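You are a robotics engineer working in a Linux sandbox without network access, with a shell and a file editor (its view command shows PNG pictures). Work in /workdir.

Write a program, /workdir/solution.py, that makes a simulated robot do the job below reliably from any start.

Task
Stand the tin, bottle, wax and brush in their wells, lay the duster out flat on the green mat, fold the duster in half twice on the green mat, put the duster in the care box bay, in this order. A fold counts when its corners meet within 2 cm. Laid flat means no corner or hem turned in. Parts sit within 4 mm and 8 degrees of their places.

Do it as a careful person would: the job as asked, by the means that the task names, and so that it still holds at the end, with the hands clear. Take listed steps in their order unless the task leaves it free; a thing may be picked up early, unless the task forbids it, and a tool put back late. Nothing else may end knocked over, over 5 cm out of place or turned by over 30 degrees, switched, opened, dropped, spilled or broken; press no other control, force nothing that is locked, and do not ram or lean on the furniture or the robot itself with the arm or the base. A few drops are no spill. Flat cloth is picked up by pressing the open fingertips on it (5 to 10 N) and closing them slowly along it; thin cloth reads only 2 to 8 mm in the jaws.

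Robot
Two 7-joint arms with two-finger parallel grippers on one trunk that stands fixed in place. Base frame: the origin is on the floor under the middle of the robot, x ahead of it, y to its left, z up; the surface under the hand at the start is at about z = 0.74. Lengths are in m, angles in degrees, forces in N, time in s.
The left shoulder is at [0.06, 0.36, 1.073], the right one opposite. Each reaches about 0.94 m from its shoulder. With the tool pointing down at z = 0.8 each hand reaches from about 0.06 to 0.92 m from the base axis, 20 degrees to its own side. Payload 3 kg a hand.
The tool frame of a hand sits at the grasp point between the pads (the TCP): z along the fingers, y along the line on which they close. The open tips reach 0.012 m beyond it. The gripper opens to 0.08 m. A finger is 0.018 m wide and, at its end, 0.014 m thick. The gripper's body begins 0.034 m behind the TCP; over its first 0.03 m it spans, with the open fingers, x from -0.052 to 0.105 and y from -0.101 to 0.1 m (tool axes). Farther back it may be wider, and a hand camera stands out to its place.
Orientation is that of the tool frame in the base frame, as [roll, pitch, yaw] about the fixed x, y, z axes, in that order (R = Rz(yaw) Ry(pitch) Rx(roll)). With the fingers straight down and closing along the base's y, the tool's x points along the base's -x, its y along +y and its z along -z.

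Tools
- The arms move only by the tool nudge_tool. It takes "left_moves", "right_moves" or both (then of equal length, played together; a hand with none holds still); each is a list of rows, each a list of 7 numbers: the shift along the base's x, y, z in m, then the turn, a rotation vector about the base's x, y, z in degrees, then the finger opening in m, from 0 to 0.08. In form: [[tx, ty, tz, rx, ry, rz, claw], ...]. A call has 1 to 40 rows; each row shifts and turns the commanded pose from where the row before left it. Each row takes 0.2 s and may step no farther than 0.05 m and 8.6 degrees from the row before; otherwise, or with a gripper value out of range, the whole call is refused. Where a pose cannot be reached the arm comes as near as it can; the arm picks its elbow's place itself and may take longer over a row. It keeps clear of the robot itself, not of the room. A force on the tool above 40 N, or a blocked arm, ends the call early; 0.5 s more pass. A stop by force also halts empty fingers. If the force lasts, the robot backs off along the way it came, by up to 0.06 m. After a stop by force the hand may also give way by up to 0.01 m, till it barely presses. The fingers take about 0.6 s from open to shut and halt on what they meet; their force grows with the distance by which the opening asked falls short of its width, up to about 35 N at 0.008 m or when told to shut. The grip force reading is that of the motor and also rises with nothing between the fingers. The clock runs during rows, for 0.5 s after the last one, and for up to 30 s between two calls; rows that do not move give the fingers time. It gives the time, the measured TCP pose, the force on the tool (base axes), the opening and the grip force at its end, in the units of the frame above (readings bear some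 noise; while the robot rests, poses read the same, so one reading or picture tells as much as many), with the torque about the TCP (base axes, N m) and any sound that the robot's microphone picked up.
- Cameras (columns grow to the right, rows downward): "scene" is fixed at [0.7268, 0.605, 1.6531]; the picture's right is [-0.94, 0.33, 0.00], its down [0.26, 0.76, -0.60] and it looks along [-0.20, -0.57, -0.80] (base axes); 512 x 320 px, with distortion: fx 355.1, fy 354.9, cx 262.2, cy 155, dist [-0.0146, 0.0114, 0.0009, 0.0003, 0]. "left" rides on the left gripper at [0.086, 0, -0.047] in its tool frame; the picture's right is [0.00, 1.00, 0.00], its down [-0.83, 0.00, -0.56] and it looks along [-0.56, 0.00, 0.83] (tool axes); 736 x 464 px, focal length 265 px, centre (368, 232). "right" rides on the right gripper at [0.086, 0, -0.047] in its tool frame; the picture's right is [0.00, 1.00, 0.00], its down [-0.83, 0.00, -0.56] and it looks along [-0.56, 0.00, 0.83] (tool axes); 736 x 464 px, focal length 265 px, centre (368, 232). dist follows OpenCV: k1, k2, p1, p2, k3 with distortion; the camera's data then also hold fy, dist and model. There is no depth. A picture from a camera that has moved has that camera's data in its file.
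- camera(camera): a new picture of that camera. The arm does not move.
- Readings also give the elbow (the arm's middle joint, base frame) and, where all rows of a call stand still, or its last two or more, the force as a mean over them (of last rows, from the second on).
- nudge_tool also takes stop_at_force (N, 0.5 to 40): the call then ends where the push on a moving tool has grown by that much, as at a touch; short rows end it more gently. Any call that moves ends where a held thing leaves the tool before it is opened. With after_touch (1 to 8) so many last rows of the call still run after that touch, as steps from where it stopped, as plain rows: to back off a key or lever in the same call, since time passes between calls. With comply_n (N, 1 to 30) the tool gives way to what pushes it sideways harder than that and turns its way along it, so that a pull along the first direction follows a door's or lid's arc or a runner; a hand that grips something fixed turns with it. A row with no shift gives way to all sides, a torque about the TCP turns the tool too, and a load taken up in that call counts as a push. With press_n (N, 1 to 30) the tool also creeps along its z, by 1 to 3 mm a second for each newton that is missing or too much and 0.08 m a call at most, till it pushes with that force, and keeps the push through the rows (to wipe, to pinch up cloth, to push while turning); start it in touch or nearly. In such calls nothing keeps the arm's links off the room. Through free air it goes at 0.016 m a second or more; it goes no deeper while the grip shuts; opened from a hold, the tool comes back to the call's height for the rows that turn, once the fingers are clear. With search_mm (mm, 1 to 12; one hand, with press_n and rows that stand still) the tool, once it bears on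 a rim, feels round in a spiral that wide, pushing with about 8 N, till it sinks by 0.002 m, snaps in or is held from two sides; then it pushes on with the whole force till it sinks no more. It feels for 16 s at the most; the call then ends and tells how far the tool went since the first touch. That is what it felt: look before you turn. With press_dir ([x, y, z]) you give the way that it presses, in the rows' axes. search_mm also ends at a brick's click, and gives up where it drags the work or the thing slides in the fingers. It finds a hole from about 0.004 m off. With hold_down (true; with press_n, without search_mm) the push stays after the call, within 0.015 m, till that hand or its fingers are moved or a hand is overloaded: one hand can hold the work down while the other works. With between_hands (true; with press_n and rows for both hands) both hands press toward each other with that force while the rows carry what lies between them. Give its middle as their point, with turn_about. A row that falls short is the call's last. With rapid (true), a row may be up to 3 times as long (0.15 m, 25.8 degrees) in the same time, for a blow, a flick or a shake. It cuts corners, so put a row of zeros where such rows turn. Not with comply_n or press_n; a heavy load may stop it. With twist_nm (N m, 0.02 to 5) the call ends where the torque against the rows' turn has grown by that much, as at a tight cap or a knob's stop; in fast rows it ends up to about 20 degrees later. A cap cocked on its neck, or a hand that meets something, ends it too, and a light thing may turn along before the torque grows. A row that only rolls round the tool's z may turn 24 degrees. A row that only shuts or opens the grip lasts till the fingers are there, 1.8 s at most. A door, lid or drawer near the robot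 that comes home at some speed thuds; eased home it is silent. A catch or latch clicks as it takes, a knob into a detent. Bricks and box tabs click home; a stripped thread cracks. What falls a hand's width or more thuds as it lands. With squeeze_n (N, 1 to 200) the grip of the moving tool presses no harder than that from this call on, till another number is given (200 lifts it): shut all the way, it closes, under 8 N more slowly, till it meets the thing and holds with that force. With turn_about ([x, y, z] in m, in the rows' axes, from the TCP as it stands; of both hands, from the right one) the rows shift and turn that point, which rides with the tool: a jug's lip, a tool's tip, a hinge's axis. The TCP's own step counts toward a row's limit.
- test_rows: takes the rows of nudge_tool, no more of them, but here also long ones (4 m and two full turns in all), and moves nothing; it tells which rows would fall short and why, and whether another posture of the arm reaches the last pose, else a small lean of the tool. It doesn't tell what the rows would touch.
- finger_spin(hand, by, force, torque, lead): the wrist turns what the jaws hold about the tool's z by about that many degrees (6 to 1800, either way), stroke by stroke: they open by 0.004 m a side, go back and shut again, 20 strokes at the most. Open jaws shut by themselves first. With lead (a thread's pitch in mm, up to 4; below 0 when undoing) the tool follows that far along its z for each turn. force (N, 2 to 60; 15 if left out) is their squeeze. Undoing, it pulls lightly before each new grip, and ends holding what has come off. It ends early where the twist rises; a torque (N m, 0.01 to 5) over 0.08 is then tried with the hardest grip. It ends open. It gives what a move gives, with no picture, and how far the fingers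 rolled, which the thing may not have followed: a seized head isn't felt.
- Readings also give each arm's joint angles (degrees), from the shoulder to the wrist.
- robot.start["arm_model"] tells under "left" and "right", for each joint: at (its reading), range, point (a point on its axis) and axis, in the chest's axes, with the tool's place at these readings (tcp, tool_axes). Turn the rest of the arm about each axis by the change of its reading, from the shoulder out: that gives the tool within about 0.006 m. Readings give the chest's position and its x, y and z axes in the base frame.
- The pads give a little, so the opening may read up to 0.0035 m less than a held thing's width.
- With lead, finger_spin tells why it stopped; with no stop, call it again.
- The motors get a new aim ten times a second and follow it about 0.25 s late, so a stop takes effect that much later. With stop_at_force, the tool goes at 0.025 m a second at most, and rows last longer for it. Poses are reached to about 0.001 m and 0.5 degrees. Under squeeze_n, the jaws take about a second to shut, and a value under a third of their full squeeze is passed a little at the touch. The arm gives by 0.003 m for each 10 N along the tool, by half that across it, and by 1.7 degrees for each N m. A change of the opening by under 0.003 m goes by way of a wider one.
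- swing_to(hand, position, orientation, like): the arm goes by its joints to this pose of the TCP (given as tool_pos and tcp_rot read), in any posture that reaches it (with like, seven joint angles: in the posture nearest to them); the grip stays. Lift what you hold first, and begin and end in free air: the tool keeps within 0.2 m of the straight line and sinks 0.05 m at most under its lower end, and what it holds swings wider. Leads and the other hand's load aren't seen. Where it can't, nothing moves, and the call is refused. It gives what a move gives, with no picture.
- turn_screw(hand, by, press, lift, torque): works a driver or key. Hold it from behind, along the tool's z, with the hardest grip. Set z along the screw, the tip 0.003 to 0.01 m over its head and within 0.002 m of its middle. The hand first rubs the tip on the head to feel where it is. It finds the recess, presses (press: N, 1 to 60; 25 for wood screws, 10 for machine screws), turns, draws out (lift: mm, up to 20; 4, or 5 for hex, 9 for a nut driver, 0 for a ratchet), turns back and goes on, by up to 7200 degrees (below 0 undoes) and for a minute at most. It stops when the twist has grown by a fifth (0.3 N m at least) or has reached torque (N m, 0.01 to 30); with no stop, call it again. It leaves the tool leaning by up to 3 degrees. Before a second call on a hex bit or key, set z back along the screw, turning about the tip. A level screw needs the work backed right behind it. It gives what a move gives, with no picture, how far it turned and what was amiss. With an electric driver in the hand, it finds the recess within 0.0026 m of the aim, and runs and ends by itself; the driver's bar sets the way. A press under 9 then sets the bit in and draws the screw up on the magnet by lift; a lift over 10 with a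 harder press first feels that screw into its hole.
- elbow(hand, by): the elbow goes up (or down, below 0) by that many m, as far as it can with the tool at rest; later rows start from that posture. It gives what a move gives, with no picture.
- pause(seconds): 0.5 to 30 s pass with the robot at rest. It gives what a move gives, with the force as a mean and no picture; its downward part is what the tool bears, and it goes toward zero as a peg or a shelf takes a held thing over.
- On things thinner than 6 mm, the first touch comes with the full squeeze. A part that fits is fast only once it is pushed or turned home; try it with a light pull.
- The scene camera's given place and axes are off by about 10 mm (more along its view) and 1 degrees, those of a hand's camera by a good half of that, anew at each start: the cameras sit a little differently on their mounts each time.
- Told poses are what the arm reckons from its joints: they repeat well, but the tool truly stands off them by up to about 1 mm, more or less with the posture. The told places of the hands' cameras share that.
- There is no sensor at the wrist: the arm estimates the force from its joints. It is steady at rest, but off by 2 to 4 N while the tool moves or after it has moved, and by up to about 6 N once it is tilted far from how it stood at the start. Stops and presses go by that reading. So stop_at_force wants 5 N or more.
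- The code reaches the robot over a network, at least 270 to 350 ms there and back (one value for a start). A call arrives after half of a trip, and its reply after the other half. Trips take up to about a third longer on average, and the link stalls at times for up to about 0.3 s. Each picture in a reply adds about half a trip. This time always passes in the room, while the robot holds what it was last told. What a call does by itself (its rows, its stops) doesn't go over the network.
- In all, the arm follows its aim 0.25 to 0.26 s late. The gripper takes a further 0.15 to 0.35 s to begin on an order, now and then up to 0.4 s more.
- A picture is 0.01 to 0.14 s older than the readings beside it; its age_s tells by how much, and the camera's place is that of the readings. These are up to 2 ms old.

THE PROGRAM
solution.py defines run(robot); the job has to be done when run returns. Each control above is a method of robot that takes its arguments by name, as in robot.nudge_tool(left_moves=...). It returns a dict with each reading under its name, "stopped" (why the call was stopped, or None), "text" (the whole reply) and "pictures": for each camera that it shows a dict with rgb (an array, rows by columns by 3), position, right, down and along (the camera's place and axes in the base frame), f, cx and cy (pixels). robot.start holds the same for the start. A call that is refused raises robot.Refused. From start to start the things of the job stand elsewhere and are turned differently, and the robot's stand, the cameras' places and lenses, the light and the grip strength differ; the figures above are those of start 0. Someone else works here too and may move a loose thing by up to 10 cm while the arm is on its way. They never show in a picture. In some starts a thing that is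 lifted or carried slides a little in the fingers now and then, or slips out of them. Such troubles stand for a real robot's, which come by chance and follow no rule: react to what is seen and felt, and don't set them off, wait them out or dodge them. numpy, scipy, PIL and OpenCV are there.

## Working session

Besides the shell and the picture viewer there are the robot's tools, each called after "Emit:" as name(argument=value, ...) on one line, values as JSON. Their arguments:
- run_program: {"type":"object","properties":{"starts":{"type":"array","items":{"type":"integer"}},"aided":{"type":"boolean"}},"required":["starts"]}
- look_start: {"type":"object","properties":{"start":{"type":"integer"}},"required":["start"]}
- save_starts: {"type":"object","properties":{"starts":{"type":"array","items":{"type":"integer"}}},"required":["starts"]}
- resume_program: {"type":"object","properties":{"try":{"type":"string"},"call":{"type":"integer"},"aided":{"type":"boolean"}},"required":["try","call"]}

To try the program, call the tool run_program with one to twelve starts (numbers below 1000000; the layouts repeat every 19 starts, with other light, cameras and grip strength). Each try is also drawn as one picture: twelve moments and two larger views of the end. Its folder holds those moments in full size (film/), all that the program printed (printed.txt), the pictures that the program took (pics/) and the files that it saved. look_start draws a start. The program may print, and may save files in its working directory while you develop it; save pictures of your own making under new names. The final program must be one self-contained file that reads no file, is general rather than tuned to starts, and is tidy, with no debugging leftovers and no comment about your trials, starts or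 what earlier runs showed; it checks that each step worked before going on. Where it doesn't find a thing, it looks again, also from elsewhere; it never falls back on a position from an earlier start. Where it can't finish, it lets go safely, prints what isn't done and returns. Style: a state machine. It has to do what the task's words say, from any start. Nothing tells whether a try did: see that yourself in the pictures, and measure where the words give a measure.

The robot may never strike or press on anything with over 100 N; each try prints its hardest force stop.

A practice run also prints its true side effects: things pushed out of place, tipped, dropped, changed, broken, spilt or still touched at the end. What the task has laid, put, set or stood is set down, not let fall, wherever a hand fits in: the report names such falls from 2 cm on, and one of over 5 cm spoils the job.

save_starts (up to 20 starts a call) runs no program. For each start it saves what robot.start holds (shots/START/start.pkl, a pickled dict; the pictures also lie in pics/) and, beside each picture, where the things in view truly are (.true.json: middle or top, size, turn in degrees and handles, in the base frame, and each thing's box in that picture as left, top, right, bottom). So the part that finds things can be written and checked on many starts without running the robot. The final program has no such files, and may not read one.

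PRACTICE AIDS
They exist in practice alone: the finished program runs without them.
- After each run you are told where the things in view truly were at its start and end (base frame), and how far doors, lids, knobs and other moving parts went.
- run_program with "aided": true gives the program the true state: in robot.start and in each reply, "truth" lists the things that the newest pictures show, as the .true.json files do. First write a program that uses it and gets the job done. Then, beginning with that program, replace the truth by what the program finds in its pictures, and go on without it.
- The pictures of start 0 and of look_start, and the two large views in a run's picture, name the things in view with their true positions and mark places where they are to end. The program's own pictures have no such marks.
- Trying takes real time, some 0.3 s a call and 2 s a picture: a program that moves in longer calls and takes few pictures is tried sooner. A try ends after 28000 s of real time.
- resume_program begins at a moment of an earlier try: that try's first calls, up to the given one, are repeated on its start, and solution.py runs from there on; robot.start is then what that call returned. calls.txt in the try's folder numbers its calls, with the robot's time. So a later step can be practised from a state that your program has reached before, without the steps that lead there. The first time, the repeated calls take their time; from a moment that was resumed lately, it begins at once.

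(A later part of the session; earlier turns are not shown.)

View /workdir/v/m.png

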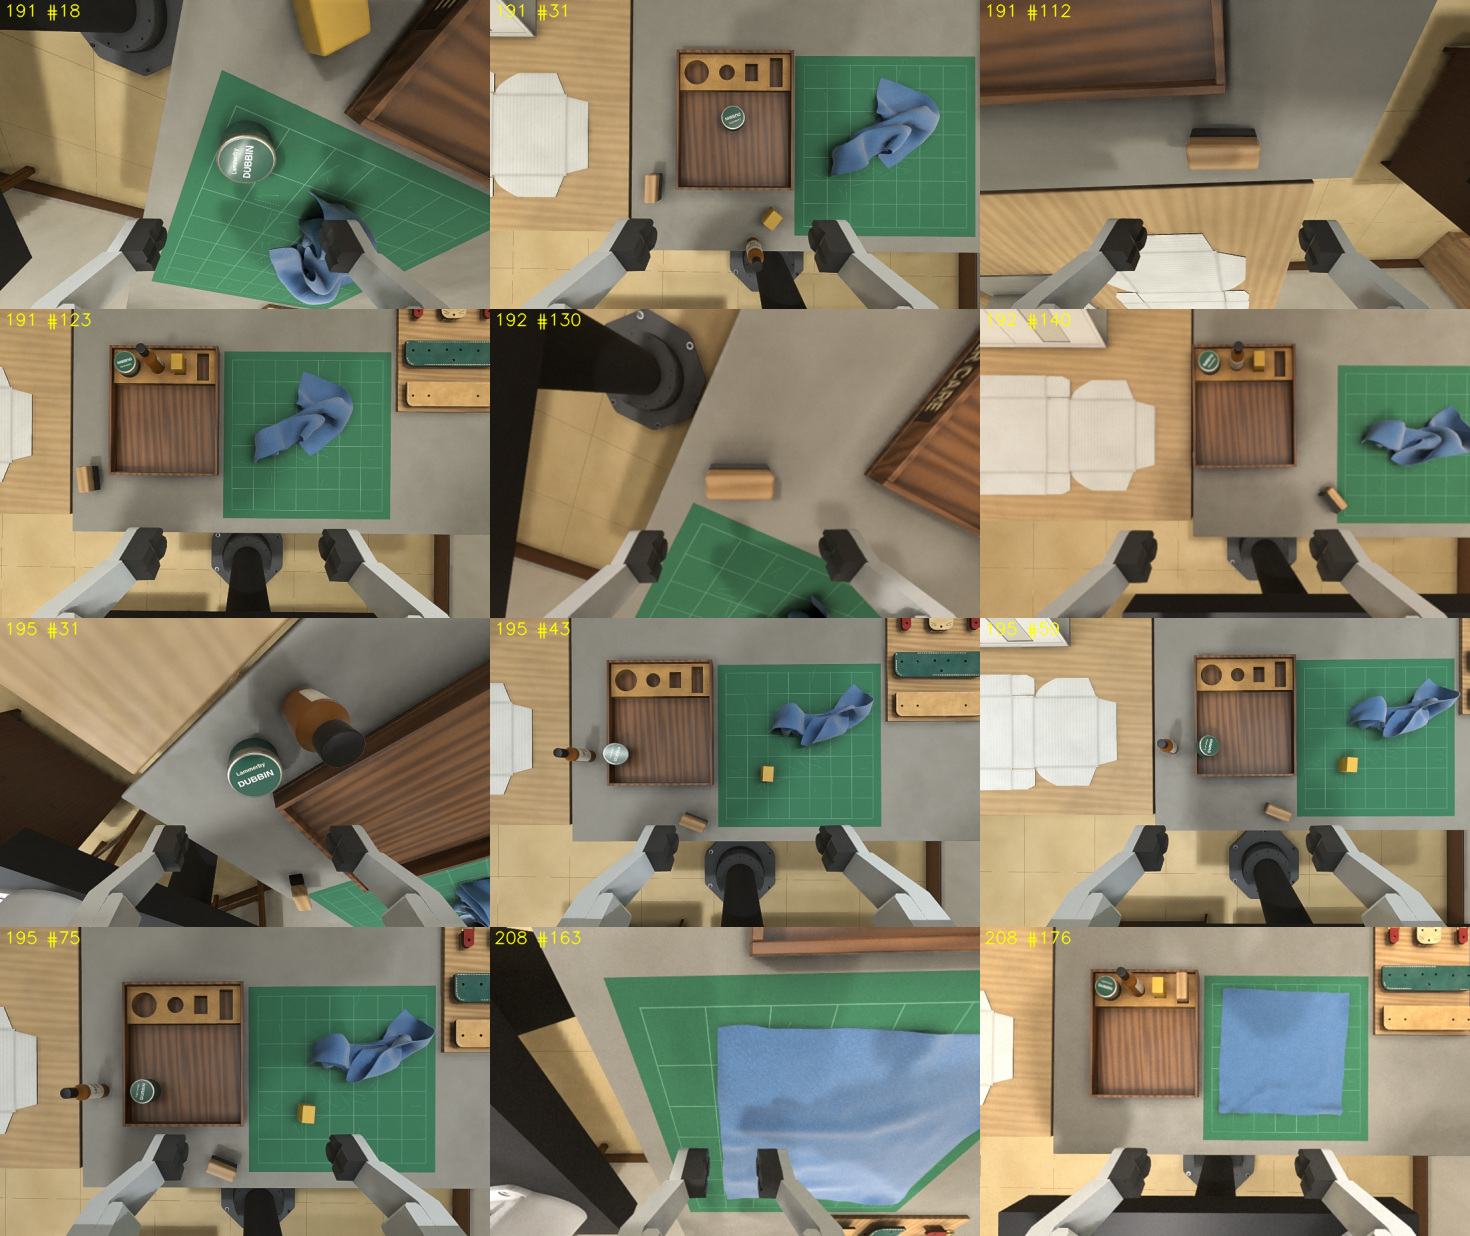

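```bash
cd /workdir && ls runs/081_start194/pics/*.png | tail -26 | xargs -n1 basename | tr '\n' ' '; python3 - <<'EOF'
import cv2,glob,numpy as np
fs=sorted(glob.glob('runs/081_start194/pics/*.png'))
fs=[f for f in fs if int(f.split('/')[-1][:3])>=165]
ims=[]
for f in fs[:16]:
    im=cv2.imread(f); b=im.astype(float)
    m=(b[...,0]>1.12*b[...,1])&(b[...,0]>1.3*b[...,2])&(b[...,0]>45)
    k,lab,st,_=cv2.connectedComponentsWithStats(m.astype(np.uint8)); x,y,w,h,_=st[1+np.argmax(st[1:,4])]
    s=max(w,h)//2+12
    c=cv2.getRectSubPix(im,(int(2*s),int(2*s)),(float(x+w/2),float(y+h/2))); c=cv2.resize(c,(370,370),interpolation=cv2.INTER_CUBIC)
    c=np.clip((c.astype(float)-20)*1.5,0,255).astype(np.uint8)
    cv2.putText(c,f.split('/')[-1][:5],(4,16),0,0.55,(0,255,255),1,cv2.LINE_AA); ims.append(c)
ims+=[np.zeros_like(ims[0])]*(-len(ims)%4)
cv2.imwrite('v/m.png',np.vstack([np.hstack(ims[i:i+4]) for i in range(0,len(ims),4)]))
EOF
sed -n 1412,1880p solution.py
```

```text
115_left.png 118_right.png 122_left.png 123_right.png 139_right.png 143_left.png 144_right.png 157_right.png 160_left.png 161_right.png 175_right.png 179_left.png 180_right.png 192_right.png 201_right.png 204_left.png 205_right.png 217_right.png 228_right.png 230_right.png 239_right.png 256_left.png 259_right.png 262_left.png 271_left.png 273_left.png # ------------------------------------------------------------------ holding the duster

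# How to pinch: the opening, the TCP's way in from the edge, the layers under the fingers, and the
# widths between which they are all held, unbunched.  A scoop leans so that its outer finger runs on
# the mat, and slides inwards by `anchor` half openings so that its inner one pins the layers.
Bite = namedtuple("Bite", "jaw inset layers least most lean anchor", defaults=(0.08, 0, 0))
Hold = namedtuple("Hold", "pose bite slide", defaults=(np.zeros(3),))
EMPTY = 0.0008
TIP_BITE = Bite(0.045, 0.022, 2, EMPTY)
HEM_BITE = Bite(0.04, 0.012, 1, EMPTY)
PEEL_BITE = Bite(0.04, 0.034, 2, EMPTY)
MIDDLE_BITE = Bite(0.036, 0.0, 1, 0.0015)
END_SCOOP = Bite(0.04, 0.013, 2, 0.00285, 0.0076, 2.5, 1.2)
SECOND_SCOOP = Bite(0.044, 0.015, 2, 0.0027, lean=4, anchor=1.2)
CORNER_BITE = Bite(0.07, 0.024, 1, 0.0026)
FINGERTIPS = Bite(0.025, 0.0, 1, 0.0)
HEM_STROKE = Bite(0.0, 0.048, 4, 0.0, lean=-2, anchor=1.0)
CORNER_STROKE = Bite(0.0, 0.076, 2, 0.0, lean=-2.5, anchor=1.0)
LEAST_SPAN = 0.17
TIGHT, ROOMY = 0.18, 0.215
LAY_Z, STOW_Z = TABLE_Z + 0.03, TABLE_Z + 0.07
RUMPLED, TURNED_IN, SHEARED = 0.0005, 0.011, 0.005


def edge_hold(p, outward, prefer, bite):
    """The hold whose jaws close across an edge at p, with its yaw nearest to the one given."""
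    R = turn(bite.lean * left_of(outward)) @ tool(prefer + wrap(bearing(outward) + 90 - prefer, 180))
    return Hold(Pose(p - bite.inset * outward, R), bite, -bite.anchor / 2 * outward)


def yaw_of(pose):
    return tilt_and_yaw(pose.R)[1]


def elbow_room(poses):
    """How far apart the middle lines of the two arms are."""
    return cdist(*map(arm_balls, poses, poses.values())).min() if len(poses) == 2 else np.inf


def splayed(poses):
    """The poses of two hands, their wrists swung apart as far as the arms need."""
    for _ in range(6):
        if elbow_room(poses) > ROOMY:
            break
        axis = left_of(unit(poses["left"].p - poses["right"].p))
        swung = {h: Pose(pose.p, turn(3 * SIDE[h] * axis) @ pose.R) for h, pose in poses.items()}
        poses = {h: swung[h] if within_reach(h, swung[h], 0.005) else poses[h] for h in poses}
    return poses


def abreast(middle, z, heading, span):
    """A way point for both hands side by side, with their jaws closing along the heading."""
    return {h: (at_height(middle + SIDE[h] * span / 2 * compass(heading + 90), z), heading - 90 * SIDE[h])
            for h in HANDS}


class Cloth:
    """Sees the duster, pinches it up, carries it and lets it go."""

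    def __init__(self, bench):
        self.bench, self.arms = bench, bench.arms
        self.outline = None
        self.holds = {}
        self.missed = []
        self.last_held = None

    def on_mat(self, x, y, z=TABLE_Z):
        """A point given from the middle of the mat, along its edges as seen from the robot."""
        return at_height(placed(self.bench.mat, (x, y, 0)), z)

    def leftward(self):
        """How far left of the mat's middle the duster should lie, for the left hand's sake."""
        return np.clip(norm((self.bench.mat.p - shoulder("left"))[:2]) - 0.76, 0, 0.027)

    def laying(self, near, length, low):
        """How far ahead and how high the hands go to lay down this length of hanging cloth.

        Its lower end first trails a good way, so that no corner can turn under.
        """
        first, free = max(0.33 - self.bench.mat.p[0], near - 0.17), TABLE_Z + length + 0.018
        return [(first, free + 0.02), (first, free), *np.linspace((near - 0.01, free - 0.036), (near + length, low), 7)]

    def obstacles(self):
        return Planner(self.bench.box, self.bench.parts, None).obstacles(None)

    def look(self, spot=None):
        """Take the duster's outline from straight above."""
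        spot = (self.on_mat(-0.08, 0) if spot is None else spot) + 0.003 * UP
        for aside in (*ASIDE, (0, 0.35, 0), (0, -0.25, 0)):
            hand = "left" if (spot + aside)[1] > max(0.0, self.bench.mat.p[1] + 0.2) else "right"
            view = self.bench.look(hand, eye_pose(spot + aside, 180, 0, 0.42))
            try:
                self.outline = Outline(view, at_height(spot + aside, spot[2]), 0.42)
            except Setback:
                continue
            if self.outline.whole:
                return
            spot = self.outline.middle - [0.09, 0, 0]
        raise Setback("the duster is not wholly in sight")

    def reaching(self, hand, p, yaw):
        """The pose with the least lean at which the hand gets to a point, or None."""
        heading, obstacles = bearing(p - shoulder(hand)), self.obstacles()
        for lean, swerve in itertools.product(sorted(range(-30, 61, 3), key=abs), (0, 15, -15, 30, -30)):
            pose = Pose(p, tool(yaw, lean, heading + swerve))
            if (within_reach(hand, pose, 0.005) and spare_reach(hand, pose) < 0.45
                    and gap_to(obstacles, placed(pose, HAND_BODY)) > 0.008):
                return pose

    def posed(self, way):
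        """The way points with a pose wherever they give a hand only a point and a yaw."""
        way = [{h: goal if isinstance(goal, Pose) else self.reaching(h, *goal) for h, goal in point.items()}
               for point in way]
        if not all(all(point.values()) for point in way):
            raise Setback("the way for the duster is out of reach")
        return [splayed(point) for point in way]

    def touching(self, hold):
        """The pose of a hold when the fingertips are just over the cloth."""
        ground = ground_level(self.bench.box, hold.pose.p)
        return resting_on(hold.pose, hand_points(hold.bite.jaw), ground + 0.002 + 0.0008 * hold.bite.layers)

    def workable(self, holds, way_on=lambda poses: []):
        """The holds, leaning about their closing lines no more than reach and room ask; or None.

        Two hands must also be able to go on together along way_on(their poses).
        """
        obstacles, choices = self.obstacles(), {h: [] for h in holds}
        for (hand, hold), lean in itertools.product(holds.items(), (0, 9, -9, 18, -18, 27, -27)):
            hold = hold._replace(pose=Pose(hold.pose.p, turn(lean * hold.pose.R[:, 1]) @ hold.pose.R))
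            low = self.touching(hold)
            if within_reach(hand, low, 0.005) and gap_to(obstacles, placed(low, hand_points(hold.bite.jaw))) > 0.002:
                choices[hand].append((lean ** 2, hold, low))
        ranked = []
        for choice in itertools.product(*choices.values()):
            leans, chosen, poses = (dict(zip(holds, column)) for column in zip(*choice))
            if elbow_room(poses) > TIGHT:
                ranked.append((sum(leans.values()) + 8000 * max(0, ROOMY - elbow_room(poses)), chosen, poses))
        for _, chosen, poses in sorted(ranked, key=lambda entry: entry[0])[:3]:
            if len(holds) == 1 or self.arms.can_follow(*self.arms.overhead(**poses), *self.posed(way_on(poses))):
                return chosen

    def misses_at(self, p):
        return sum(norm((p - spot)[:2]) < 0.035 for spot in self.missed)

    def pinch(self, holds):
        """Press open fingertips on the cloth and close them slowly, after a last look at it.

        Fingers that straddle a narrow tip stay just clear of the bare mat instead.
        """
        arms, earlier = self.arms, self.missed
        self.missed = earlier + [hold.pose.p for hold in holds.values()]
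        arms.park(*[h for h in HANDS if h not in holds])
        above = {h: Pose(at_height(hold.pose.p, 0.84), hold.pose.R) for h, hold in holds.items()}
        arms.move(*arms.overhead(**above), *[still(h) for h in holds])
        low, pressing = {}, []
        for hand, hold in holds.items():
            close = Outline(self.bench.picture(hand), hold.pose.p, 0.1)
            shift = self.outline.correction(close, hold.pose.p)
            low[hand] = Pose(self.touching(hold).p + shift, hold.pose.R)
            tips = placed(hold.pose, [(0, s * (hold.bite.jaw / 2 + 0.005), 0) for s in (1, -1)])
            if max(map(self.outline.depth, tips)) > 0.008:
                pressing.append(hand)
        arms.move({**{h: at_height(low[h].p, 0.82) for h in holds},
                   **{h + "_jaw": holds[h].bite.jaw for h in holds}, "rows": 2},
                  {h: raised(low[h], 0.012) for h in holds}, {**low, "step": 0.004}, step=0.02)
        self.holds = holds
        self.close([h for h in holds if h not in pressing], -0.0015)
        self.close(pressing, 0, press_n=8)
        if not self.failed_holds():
            arms.feel({h: raised(arms.aim[h], 0.02) for h in holds}, *[still(h) for h in holds], step=0.01)
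        missed = [hold.pose.p for hold in self.failed_holds()]
        self.missed = earlier + missed if missed else []
        if missed:
            raise Setback("the fingers did not take up the cloth")

    def failed_holds(self):
        return [hold for h, hold in self.holds.items() if not hold.bite.least < self.arms.width(h) < hold.bite.most]

    def close(self, hands, settle, **options):
        """Shut jaws at an even pace: the rows creep, so that none of them waits for the fingers."""
        arms, holds = self.arms, self.holds
        for _ in range(3 if hands else 0):
            start = {h: raised(arms.aim[h], settle) for h in hands}
            jaw = {h: min(arms.width(h), holds[h].bite.jaw) for h in hands}
            count = max(1, int(min(jaw.values()) / 0.0039))
            stopped = arms.feel({**start, **{h + "_jaw": jaw[h] for h in hands}, "rows": 3}, *[
                {**{h: placed(start[h], (0.0003 * (k % 2), 0, 0)) + k / count * jaw[h] * holds[h].slide for h in hands},
                 **{h + "_jaw": (1 - k / count) * jaw[h] for h in hands}}
                for k in range(1, count + 1)], {**dict.fromkeys(hands), "rows": 4}, **options)
            if not stopped:
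                return
            if "left the tool" not in stopped:
                raise Setback(stopped)
            settle = 0

    def rub(self, holds, way, force):
        """Press fingertips on the duster, and go through the way points that way(their poses) gives."""
        arms, low = self.arms, {h: self.touching(hold) for h, hold in holds.items()}
        arms.park(*[h for h in HANDS if h not in holds])
        arms.move(*arms.overhead(**{h: raised(low[h], 0.06) for h in holds}),
                  {h + "_jaw": hold.bite.jaw for h, hold in holds.items()})
        arms.move({h: raised(low[h], 0.012) for h in holds}, {**low, "step": 0.004}, step=0.02)
        arms.feel({**low, "rows": 6}, *way(low), press_n=force)
        arms.move({**{h: raised(arms.aim[h], 0.008) for h in holds}, "step": 0.004},
                  {h: raised(arms.aim[h], 0.08) for h in holds}, step=0.02)

    def stroke(self, hand, hold):
        """Pin the duster with one finger, and open the jaws so that the other strokes it outwards."""
        self.rub({hand: hold}, lambda low: [
            *[{hand: low[hand].p - jaw * hold.slide, hand + "_jaw": jaw}
              for jaw in np.arange(0.004, hold.bite.inset, 0.004)], still(hand)], 4)

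    def stroke_corner(self, corner, outward, bite=CORNER_STROKE):
        """Stroke a corner from the inside out, with whichever hand finds room."""
        for hand, flip in itertools.product(("right", "left"), (0, 180)):
            start = edge_hold(corner, outward, flip - 45 * SIDE[hand], bite)
            end = Hold(Pose(start.pose.p - bite.inset * start.slide, start.pose.R), bite._replace(jaw=bite.inset))
            holds = self.workable({hand: end})
            if holds:
                return self.stroke(hand, start._replace(pose=Pose(start.pose.p, holds[hand].pose.R)))

    def carry(self, way, step):
        """Take the cloth through way points, and check that it is still held."""
        arms = self.arms
        arms.move(*self.posed(way), step=step)
        arms.aim.update({h: arms.pose(h) for h in self.holds})
        if min(map(arms.width, self.holds)) < EMPTY:
            raise Setback("the duster has slipped out of the jaws")

    def let_go(self, ahead=None):
        """Open the jaws; with a way ahead, stroke the hem that they held out flat."""
        arms, holds = self.arms, self.holds
        arms.move({**{h + "_jaw": 0.025 for h in holds}, "rows": 4})
        self.holds, self.last_held = {}, [arms.aim[h].p for h in holds] if len(holds) == 2 else None
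        if ahead is not None:
            arms.feel(*[{h: self.skimming(h, arms.aim[h].p + s * ahead) for h in holds}
                        for s in np.arange(0, 0.041, 0.0133)], step=0.015)
        arms.move({h: raised(arms.aim[h], 0.08) for h in holds}, step=0.025)

    def skimming(self, hand, p):
        """The pose in which the hand passes as low over the cloth as it can, or None."""
        for z in TABLE_Z + np.arange(0.018, 0.04, 0.006):
            pose = self.reaching(hand, at_height(p, z), yaw_of(self.arms.aim[hand]))
            if pose and placed(pose, hand_points(0.025))[:, 2].min() > TABLE_Z + 0.003:
                return pose

    def put_down(self):
        """Lay whatever the hands still hold of the duster down, and open them."""
        arms = self.arms
        holding = [h for h in self.holds if arms.width(h) > EMPTY]
        if holding and arms.aim[holding[-1]].p[2] > 0.85:
            hand = holding[-1]
            arms.move({OTHER[hand] + "_jaw": 0.04, "rows": 4})
            self.holds = {hand: self.holds[hand]}
            arms.park(OTHER[hand])
            self.draw_out()
        elif self.holds:
            arms.feel({h: at_height(arms.aim[h].p, min(LAY_Z, arms.aim[h].p[2] + 0.003)) for h in self.holds},
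                      step=0.01, stop_at_force=10)
            self.let_go()

    def draw_out(self):
        """Hang the duster from the one hand that holds it, and draw it out across the mat."""
        (hand,) = self.holds
        now, yaw = self.arms.aim[hand], -90 * SIDE[hand]
        line = np.clip(0.57 - self.bench.mat.p[0], -0.08, 0.0)
        start = self.on_mat(line, 0.2, 1.16)
        end = self.on_mat(line - 0.03, -0.22 if hand == "right" else 0.0, LAY_Z)
        self.carry([{hand: (at_height(now.p, max(0.9, now.p[2])), yaw_of(now))},
                    {hand: (at_height((now.p + start) / 2, 1.17), yaw)}, {hand: (start, yaw)}], 0.045)
        self.carry([{hand: (start + s * (end - start), yaw)} for s in np.linspace(0, 1, 6)[1:]], 0.035)
        self.let_go()


# ------------------------------------------------------------------ laying the duster out

# A way to lift the duster by both hands: its middle will hang `aside` to the left of them, and
# its lower end `depth` below them.
Lift = namedtuple("Lift", "worth holds is_hem aside depth")
HANGING = SQUARE - 0.03


class Spreading:
    """Opens the duster by hanging it between both hands, at last by the two ends of one hem."""

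    def __init__(self, cloth):
        self.cloth, self.arms = cloth, cloth.arms
        self.areas = []

    def choose(self):
        """The most promising lift that the hands can make, or None."""
        cloth = self.cloth
        for lift in sorted((*self.hem_lifts(), *self.tip_lifts()), key=lambda lift: -lift.worth):
            left, right = (lift.holds[h].pose.p for h in HANDS)
            if (abs(wrap(bearing(left - right) - 90)) < 80 and norm(left - right) > LEAST_SPAN - 0.01
                    and max(map(cloth.misses_at, (left, right))) < 3):
                holds = cloth.workable(lift.holds, lambda poses: self.rise(lift, poses))
                if holds:
                    return lift._replace(holds=holds)

    def is_stuck(self):
        """Whether two lifts by a hem in a row have opened the duster no further."""
        return len(self.areas) >= 2 and self.cloth.outline.area < self.areas[-2] + 0.04 * SQUARE ** 2

    def step(self):
        """Lay the duster anew by both hands, or else draw it out by one tip."""
        cloth, outline = self.cloth, self.cloth.outline
        self.arms.park("left")
        lift = None if self.is_stuck() and not self.lies_open() else self.choose()
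        self.areas = self.areas + [outline.area] if lift and lift.is_hem and not self.lies_open() else []
        if lift:
            return self.lay_by_two(lift)
        tips = sorted(outline.tips(), key=lambda p: 0.1 * cloth.misses_at(p) - norm(p - outline.middle))
        for hand, p, flip in itertools.product(("right", "left"), tips, (1, -1)):
            holds = cloth.workable({hand: self.tip_hold(p, unit(outline.jut(p)), flip)})
            if holds:
                cloth.pinch(holds)
                return cloth.draw_out()
        raise Setback("the duster is out of reach")

    def unfold(self):
        """Pinch up the top layer of the twice folded duster by its loose corner, and draw it out."""
        cloth, self.areas = self.cloth, []
        _, corner, _, closed = cloth.outline.quadrangle()
        hold = Hold(Pose(corner + 0.055 * unit(closed - corner), tool(0)), PEEL_BITE._replace(layers=4))
        holds = cloth.workable({"right": hold}) or cloth.workable({"left": hold})
        if holds:
            cloth.pinch(holds)
            cloth.draw_out()

    def slide(self):
        """Draw the flat duster into place on the mat, by fingertips near its leading edge."""
        cloth, outline = self.cloth, self.cloth.outline
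        near = np.clip(0.46 - cloth.bench.mat.p[0], 0.016 - MAT_HALF, 0.07 - MAT_HALF)
        shift = at_height(cloth.on_mat(near + SQUARE / 2, cloth.leftward()) - outline.middle, 0)
        lead = next(p for p in outline.middle + np.arange(0.2, -0.1, -0.005)[:, None] * unit(shift)
                    if outline.depth(p) > 0.03)
        hold = Hold(Pose(lead, tool(wrap(bearing(shift), 180))), FINGERTIPS._replace(jaw=0.04))
        hand = max(HANDS, key=lambda h: spare_reach(h, Pose(hold.pose.p + shift, hold.pose.R)))
        cloth.rub({hand: hold}, lambda low: [{hand: low[hand].p + shift, "step": 0.006}], 5)

    def lies_open(self):
        """Whether the duster lies so nearly flat that fingertips can do the rest."""
        outline = self.cloth.outline
        excess = outline.sides() - SQUARE
        return outline.area > 0.88 * SQUARE ** 2 and -0.033 < excess.min() and excess.max() < 0.014

    def lies_wrong_side_up(self, doubt):
        """Whether the freshly laid duster is sheared to the right by more than the doubt.

        Hanging shears it one way or the other, as its sides face.  Its end is hard to scoop up
        evenly for the second fold when it has been sheared to the right.
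        """
        return self.cloth.outline.skew() < -doubt

    def slack(self):
        """A left and a right corner of the open duster that are too near, and by how much; or None."""
        outline = self.cloth.outline
        ring, skew, (near, _, far, _) = outline.quadrangle(), outline.skew(), SQUARE - outline.sides()
        if abs(skew) > SHEARED:
            return ring[[0, 2] if skew > 0 else [3, 1]], abs(skew)
        if max(near, far) > 0.012:
            return ring[[0, 1] if near > far else [3, 2]], max(near, far)

    def stretch(self):
        """Take the slack out of the open duster, by fingertips near the two corners."""
        cloth, middle, (ends, slack) = self.cloth, self.cloth.outline.middle, self.slack()
        pull = (slack + 0.003) / 2 * unit(ends[0] - ends[1])

        def fingertips(hand, p):
            yaw = bearing(p - shoulder(hand)) - 180 * SIDE[hand] * (p[0] > middle[0])
            return Hold(Pose(p, tool(yaw)), FINGERTIPS)

        for inset in (0.05, 0.07, 0.09, 0.11):
            holds = cloth.workable({h: fingertips(h, p + inset * unit(middle - p)) for h, p in zip(HANDS, ends)})
            if holds:
                return cloth.rub(holds, lambda low: [{h: low[h].p + s * SIDE[h] * pull for h in HANDS}
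                                                     for s in np.linspace(0.2, 1, 5)], 10)

    def turn_out(self):
        """Stroke the corner of the open duster that is most turned in, from the inside out."""
        outline = self.cloth.outline
        corner = outline.quadrangle()[np.argmax(outline.gaps())]
        self.cloth.stroke_corner(corner, unit(corner - outline.middle))

    def tip_hold(self, p, outward, flip=1):
        """The hold whose jaws close across a tip of the duster; deeper where one has failed."""
        inset = TIP_BITE.inset + 0.012 * self.cloth.misses_at(p - TIP_BITE.inset * outward)
        return Hold(Pose(p - inset * outward, tool(bearing(-flip * outward))), TIP_BITE)

    def hem_hold(self, hand, p, outward, bite=HEM_BITE):
        """The hold whose jaws close across a hem; deeper where one has failed."""
        more = 0.008 * self.cloth.misses_at(p - bite.inset * outward)
        return edge_hold(p, outward, -90 * SIDE[hand], bite._replace(jaw=bite.jaw + more, inset=bite.inset + more))

    def is_last_fold(self, *points):
        """Whether points lie along the line that the duster last hung from, doubled."""
        ends = self.cloth.last_held
        return ends is not None and self.cloth.outline.area < 0.8 * SQUARE ** 2 and (
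            cdist(points, np.linspace(*ends, 20)).min(1).max() < 0.07)

    def hem_lifts(self):
        """Lifts by two points of a long stretch of hem that starts at a square corner.

        Where the duster lies in half, only the upper of its two hems is taken.
        """
        outline, best = self.cloth.outline, 0.045
        halved = outline.area < 0.6 * SQUARE ** 2 and outline.area > 0.85 * np.prod(outline.sides()[:2])
        bite = PEEL_BITE if halved else HEM_BITE
        for corner in filter(is_square, outline.corners()):
            for arm, run, side in zip(corner.arms, corner.runs, (1, -1)):
                along = unit(outline.nearest(corner.p + min(run, SQUARE) * arm) - corner.p)
                outward = -side * left_of(along)
                if run > SQUARE + 0.02 or self.is_last_fold(corner.p, corner.p + run * along):
                    continue
                for first, last in itertools.product({best, 0.016}, min(run, SQUARE) - np.arange(0.016, 0.12, 0.0145)):
                    ends = [corner.p + first * along, outline.nearest(corner.p + last * along)]
                    if last - first > LEAST_SPAN and outline.depth(ends[1] - 0.036 * outward) > 0.003:
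                        worth = (0.5 - abs(first - best) - abs(SQUARE - best - last) - 0.04 * outward[0]
                                 - 0.04 * sum(map(self.cloth.misses_at, ends)))
                        ends.sort(key=lambda p: -p[1])
                        lift = Lift(worth, {h: self.hem_hold(h, p, outward, bite) for h, p in zip(HANDS, ends)},
                                    True, np.sign(along[1]) * (SQUARE - first - last) / 2,
                                    SQUARE + 0.002 - bite.inset - bite.jaw / 2)
                        yield lift._replace(worth=worth - 2 * max(0, self.overreach(lift, *self.foot(lift))))

    def tip_lifts(self):
        """Lifts by two tips of the edge, the more like the ends of one hem the better."""
        outline = self.cloth.outline
        corners = list(filter(is_square, outline.corners()))
        for ends in itertools.combinations(outline.tips(), 2):
            ends = sorted(ends, key=lambda p: -p[1])
            along, span, holds = unit(ends[0] - ends[1]), norm(ends[0] - ends[1]), {}
            if span < LEAST_SPAN + 0.02 or self.is_last_fold(*ends):
                continue
            worth = min(span, 0.25, 0.56 - span)
            for hand, p in zip(HANDS, ends):
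                holds[hand] = self.tip_hold(p, unit(unit(outline.jut(p)) + SIDE[hand] * along))
                worth += 2 * norm(outline.jut(p)) - 0.03 * self.cloth.misses_at(p)
                for corner in corners:
                    k = int(np.argmin([SIDE[hand] * arm @ along for arm in corner.arms]))
                    arm = corner.arms[k]
                    if (norm(corner.p - p) < 0.015 and outline.area > 0.33 * SQUARE ** 2
                            and -SIDE[hand] * arm @ along > 0.8):
                        holds[hand] = self.hem_hold(hand, corner.p + 0.016 * arm, (2 * k - 1) * left_of(arm))
                        worth += 0.03
            yield Lift(worth, holds, False, 0.0, HANGING)

    def overreach(self, lift, near, aside):
        """How far beyond its reach the left hand would end in laying the duster down from here."""
        span = norm(lift.holds["left"].pose.p - lift.holds["right"].pose.p)
        end = self.cloth.on_mat(near + lift.depth + 0.03 * lift.is_hem, aside + span / 2)
        return norm((end - shoulder("left"))[:2]) - 0.85

    def foot(self, lift):
        """Where on the mat the lower end of the hanging duster is to come to rest."""
        near = np.clip(0.46 - self.cloth.bench.mat.p[0], 0.022 - MAT_HALF - 0.03 * (not lift.is_hem), 0.07 - MAT_HALF)
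        aside = self.cloth.leftward() - lift.aside
        return np.array([max(near - 1.25 * max(0, self.overreach(lift, near, aside)), -0.035 - MAT_HALF), aside])

    def rise(self, lift, poses):
        """Way points that lift the duster from these poses until it hangs square to the mat."""
        left, right = (poses[h].p for h in HANDS)
        middle, heading, span = (left + right) / 2, bearing(left - right) - 90, norm(left - right) - 0.003
        start, ahead = self.cloth.on_mat(*self.foot(lift) - [0.06, 0]), bearing(self.cloth.bench.mat.R[:, 0])
        return [{h: Pose(p, poses[h].R) for h, (p, _) in abreast(middle, 0.82, heading, span).items()}] + [
            abreast(middle + s * (start - middle), min(TABLE_Z + HANGING + 0.055, 0.87 + 0.45 * s),
                    heading + s * (ahead - heading), span) for s in (0.35, 0.6, 0.8, 1)]
```

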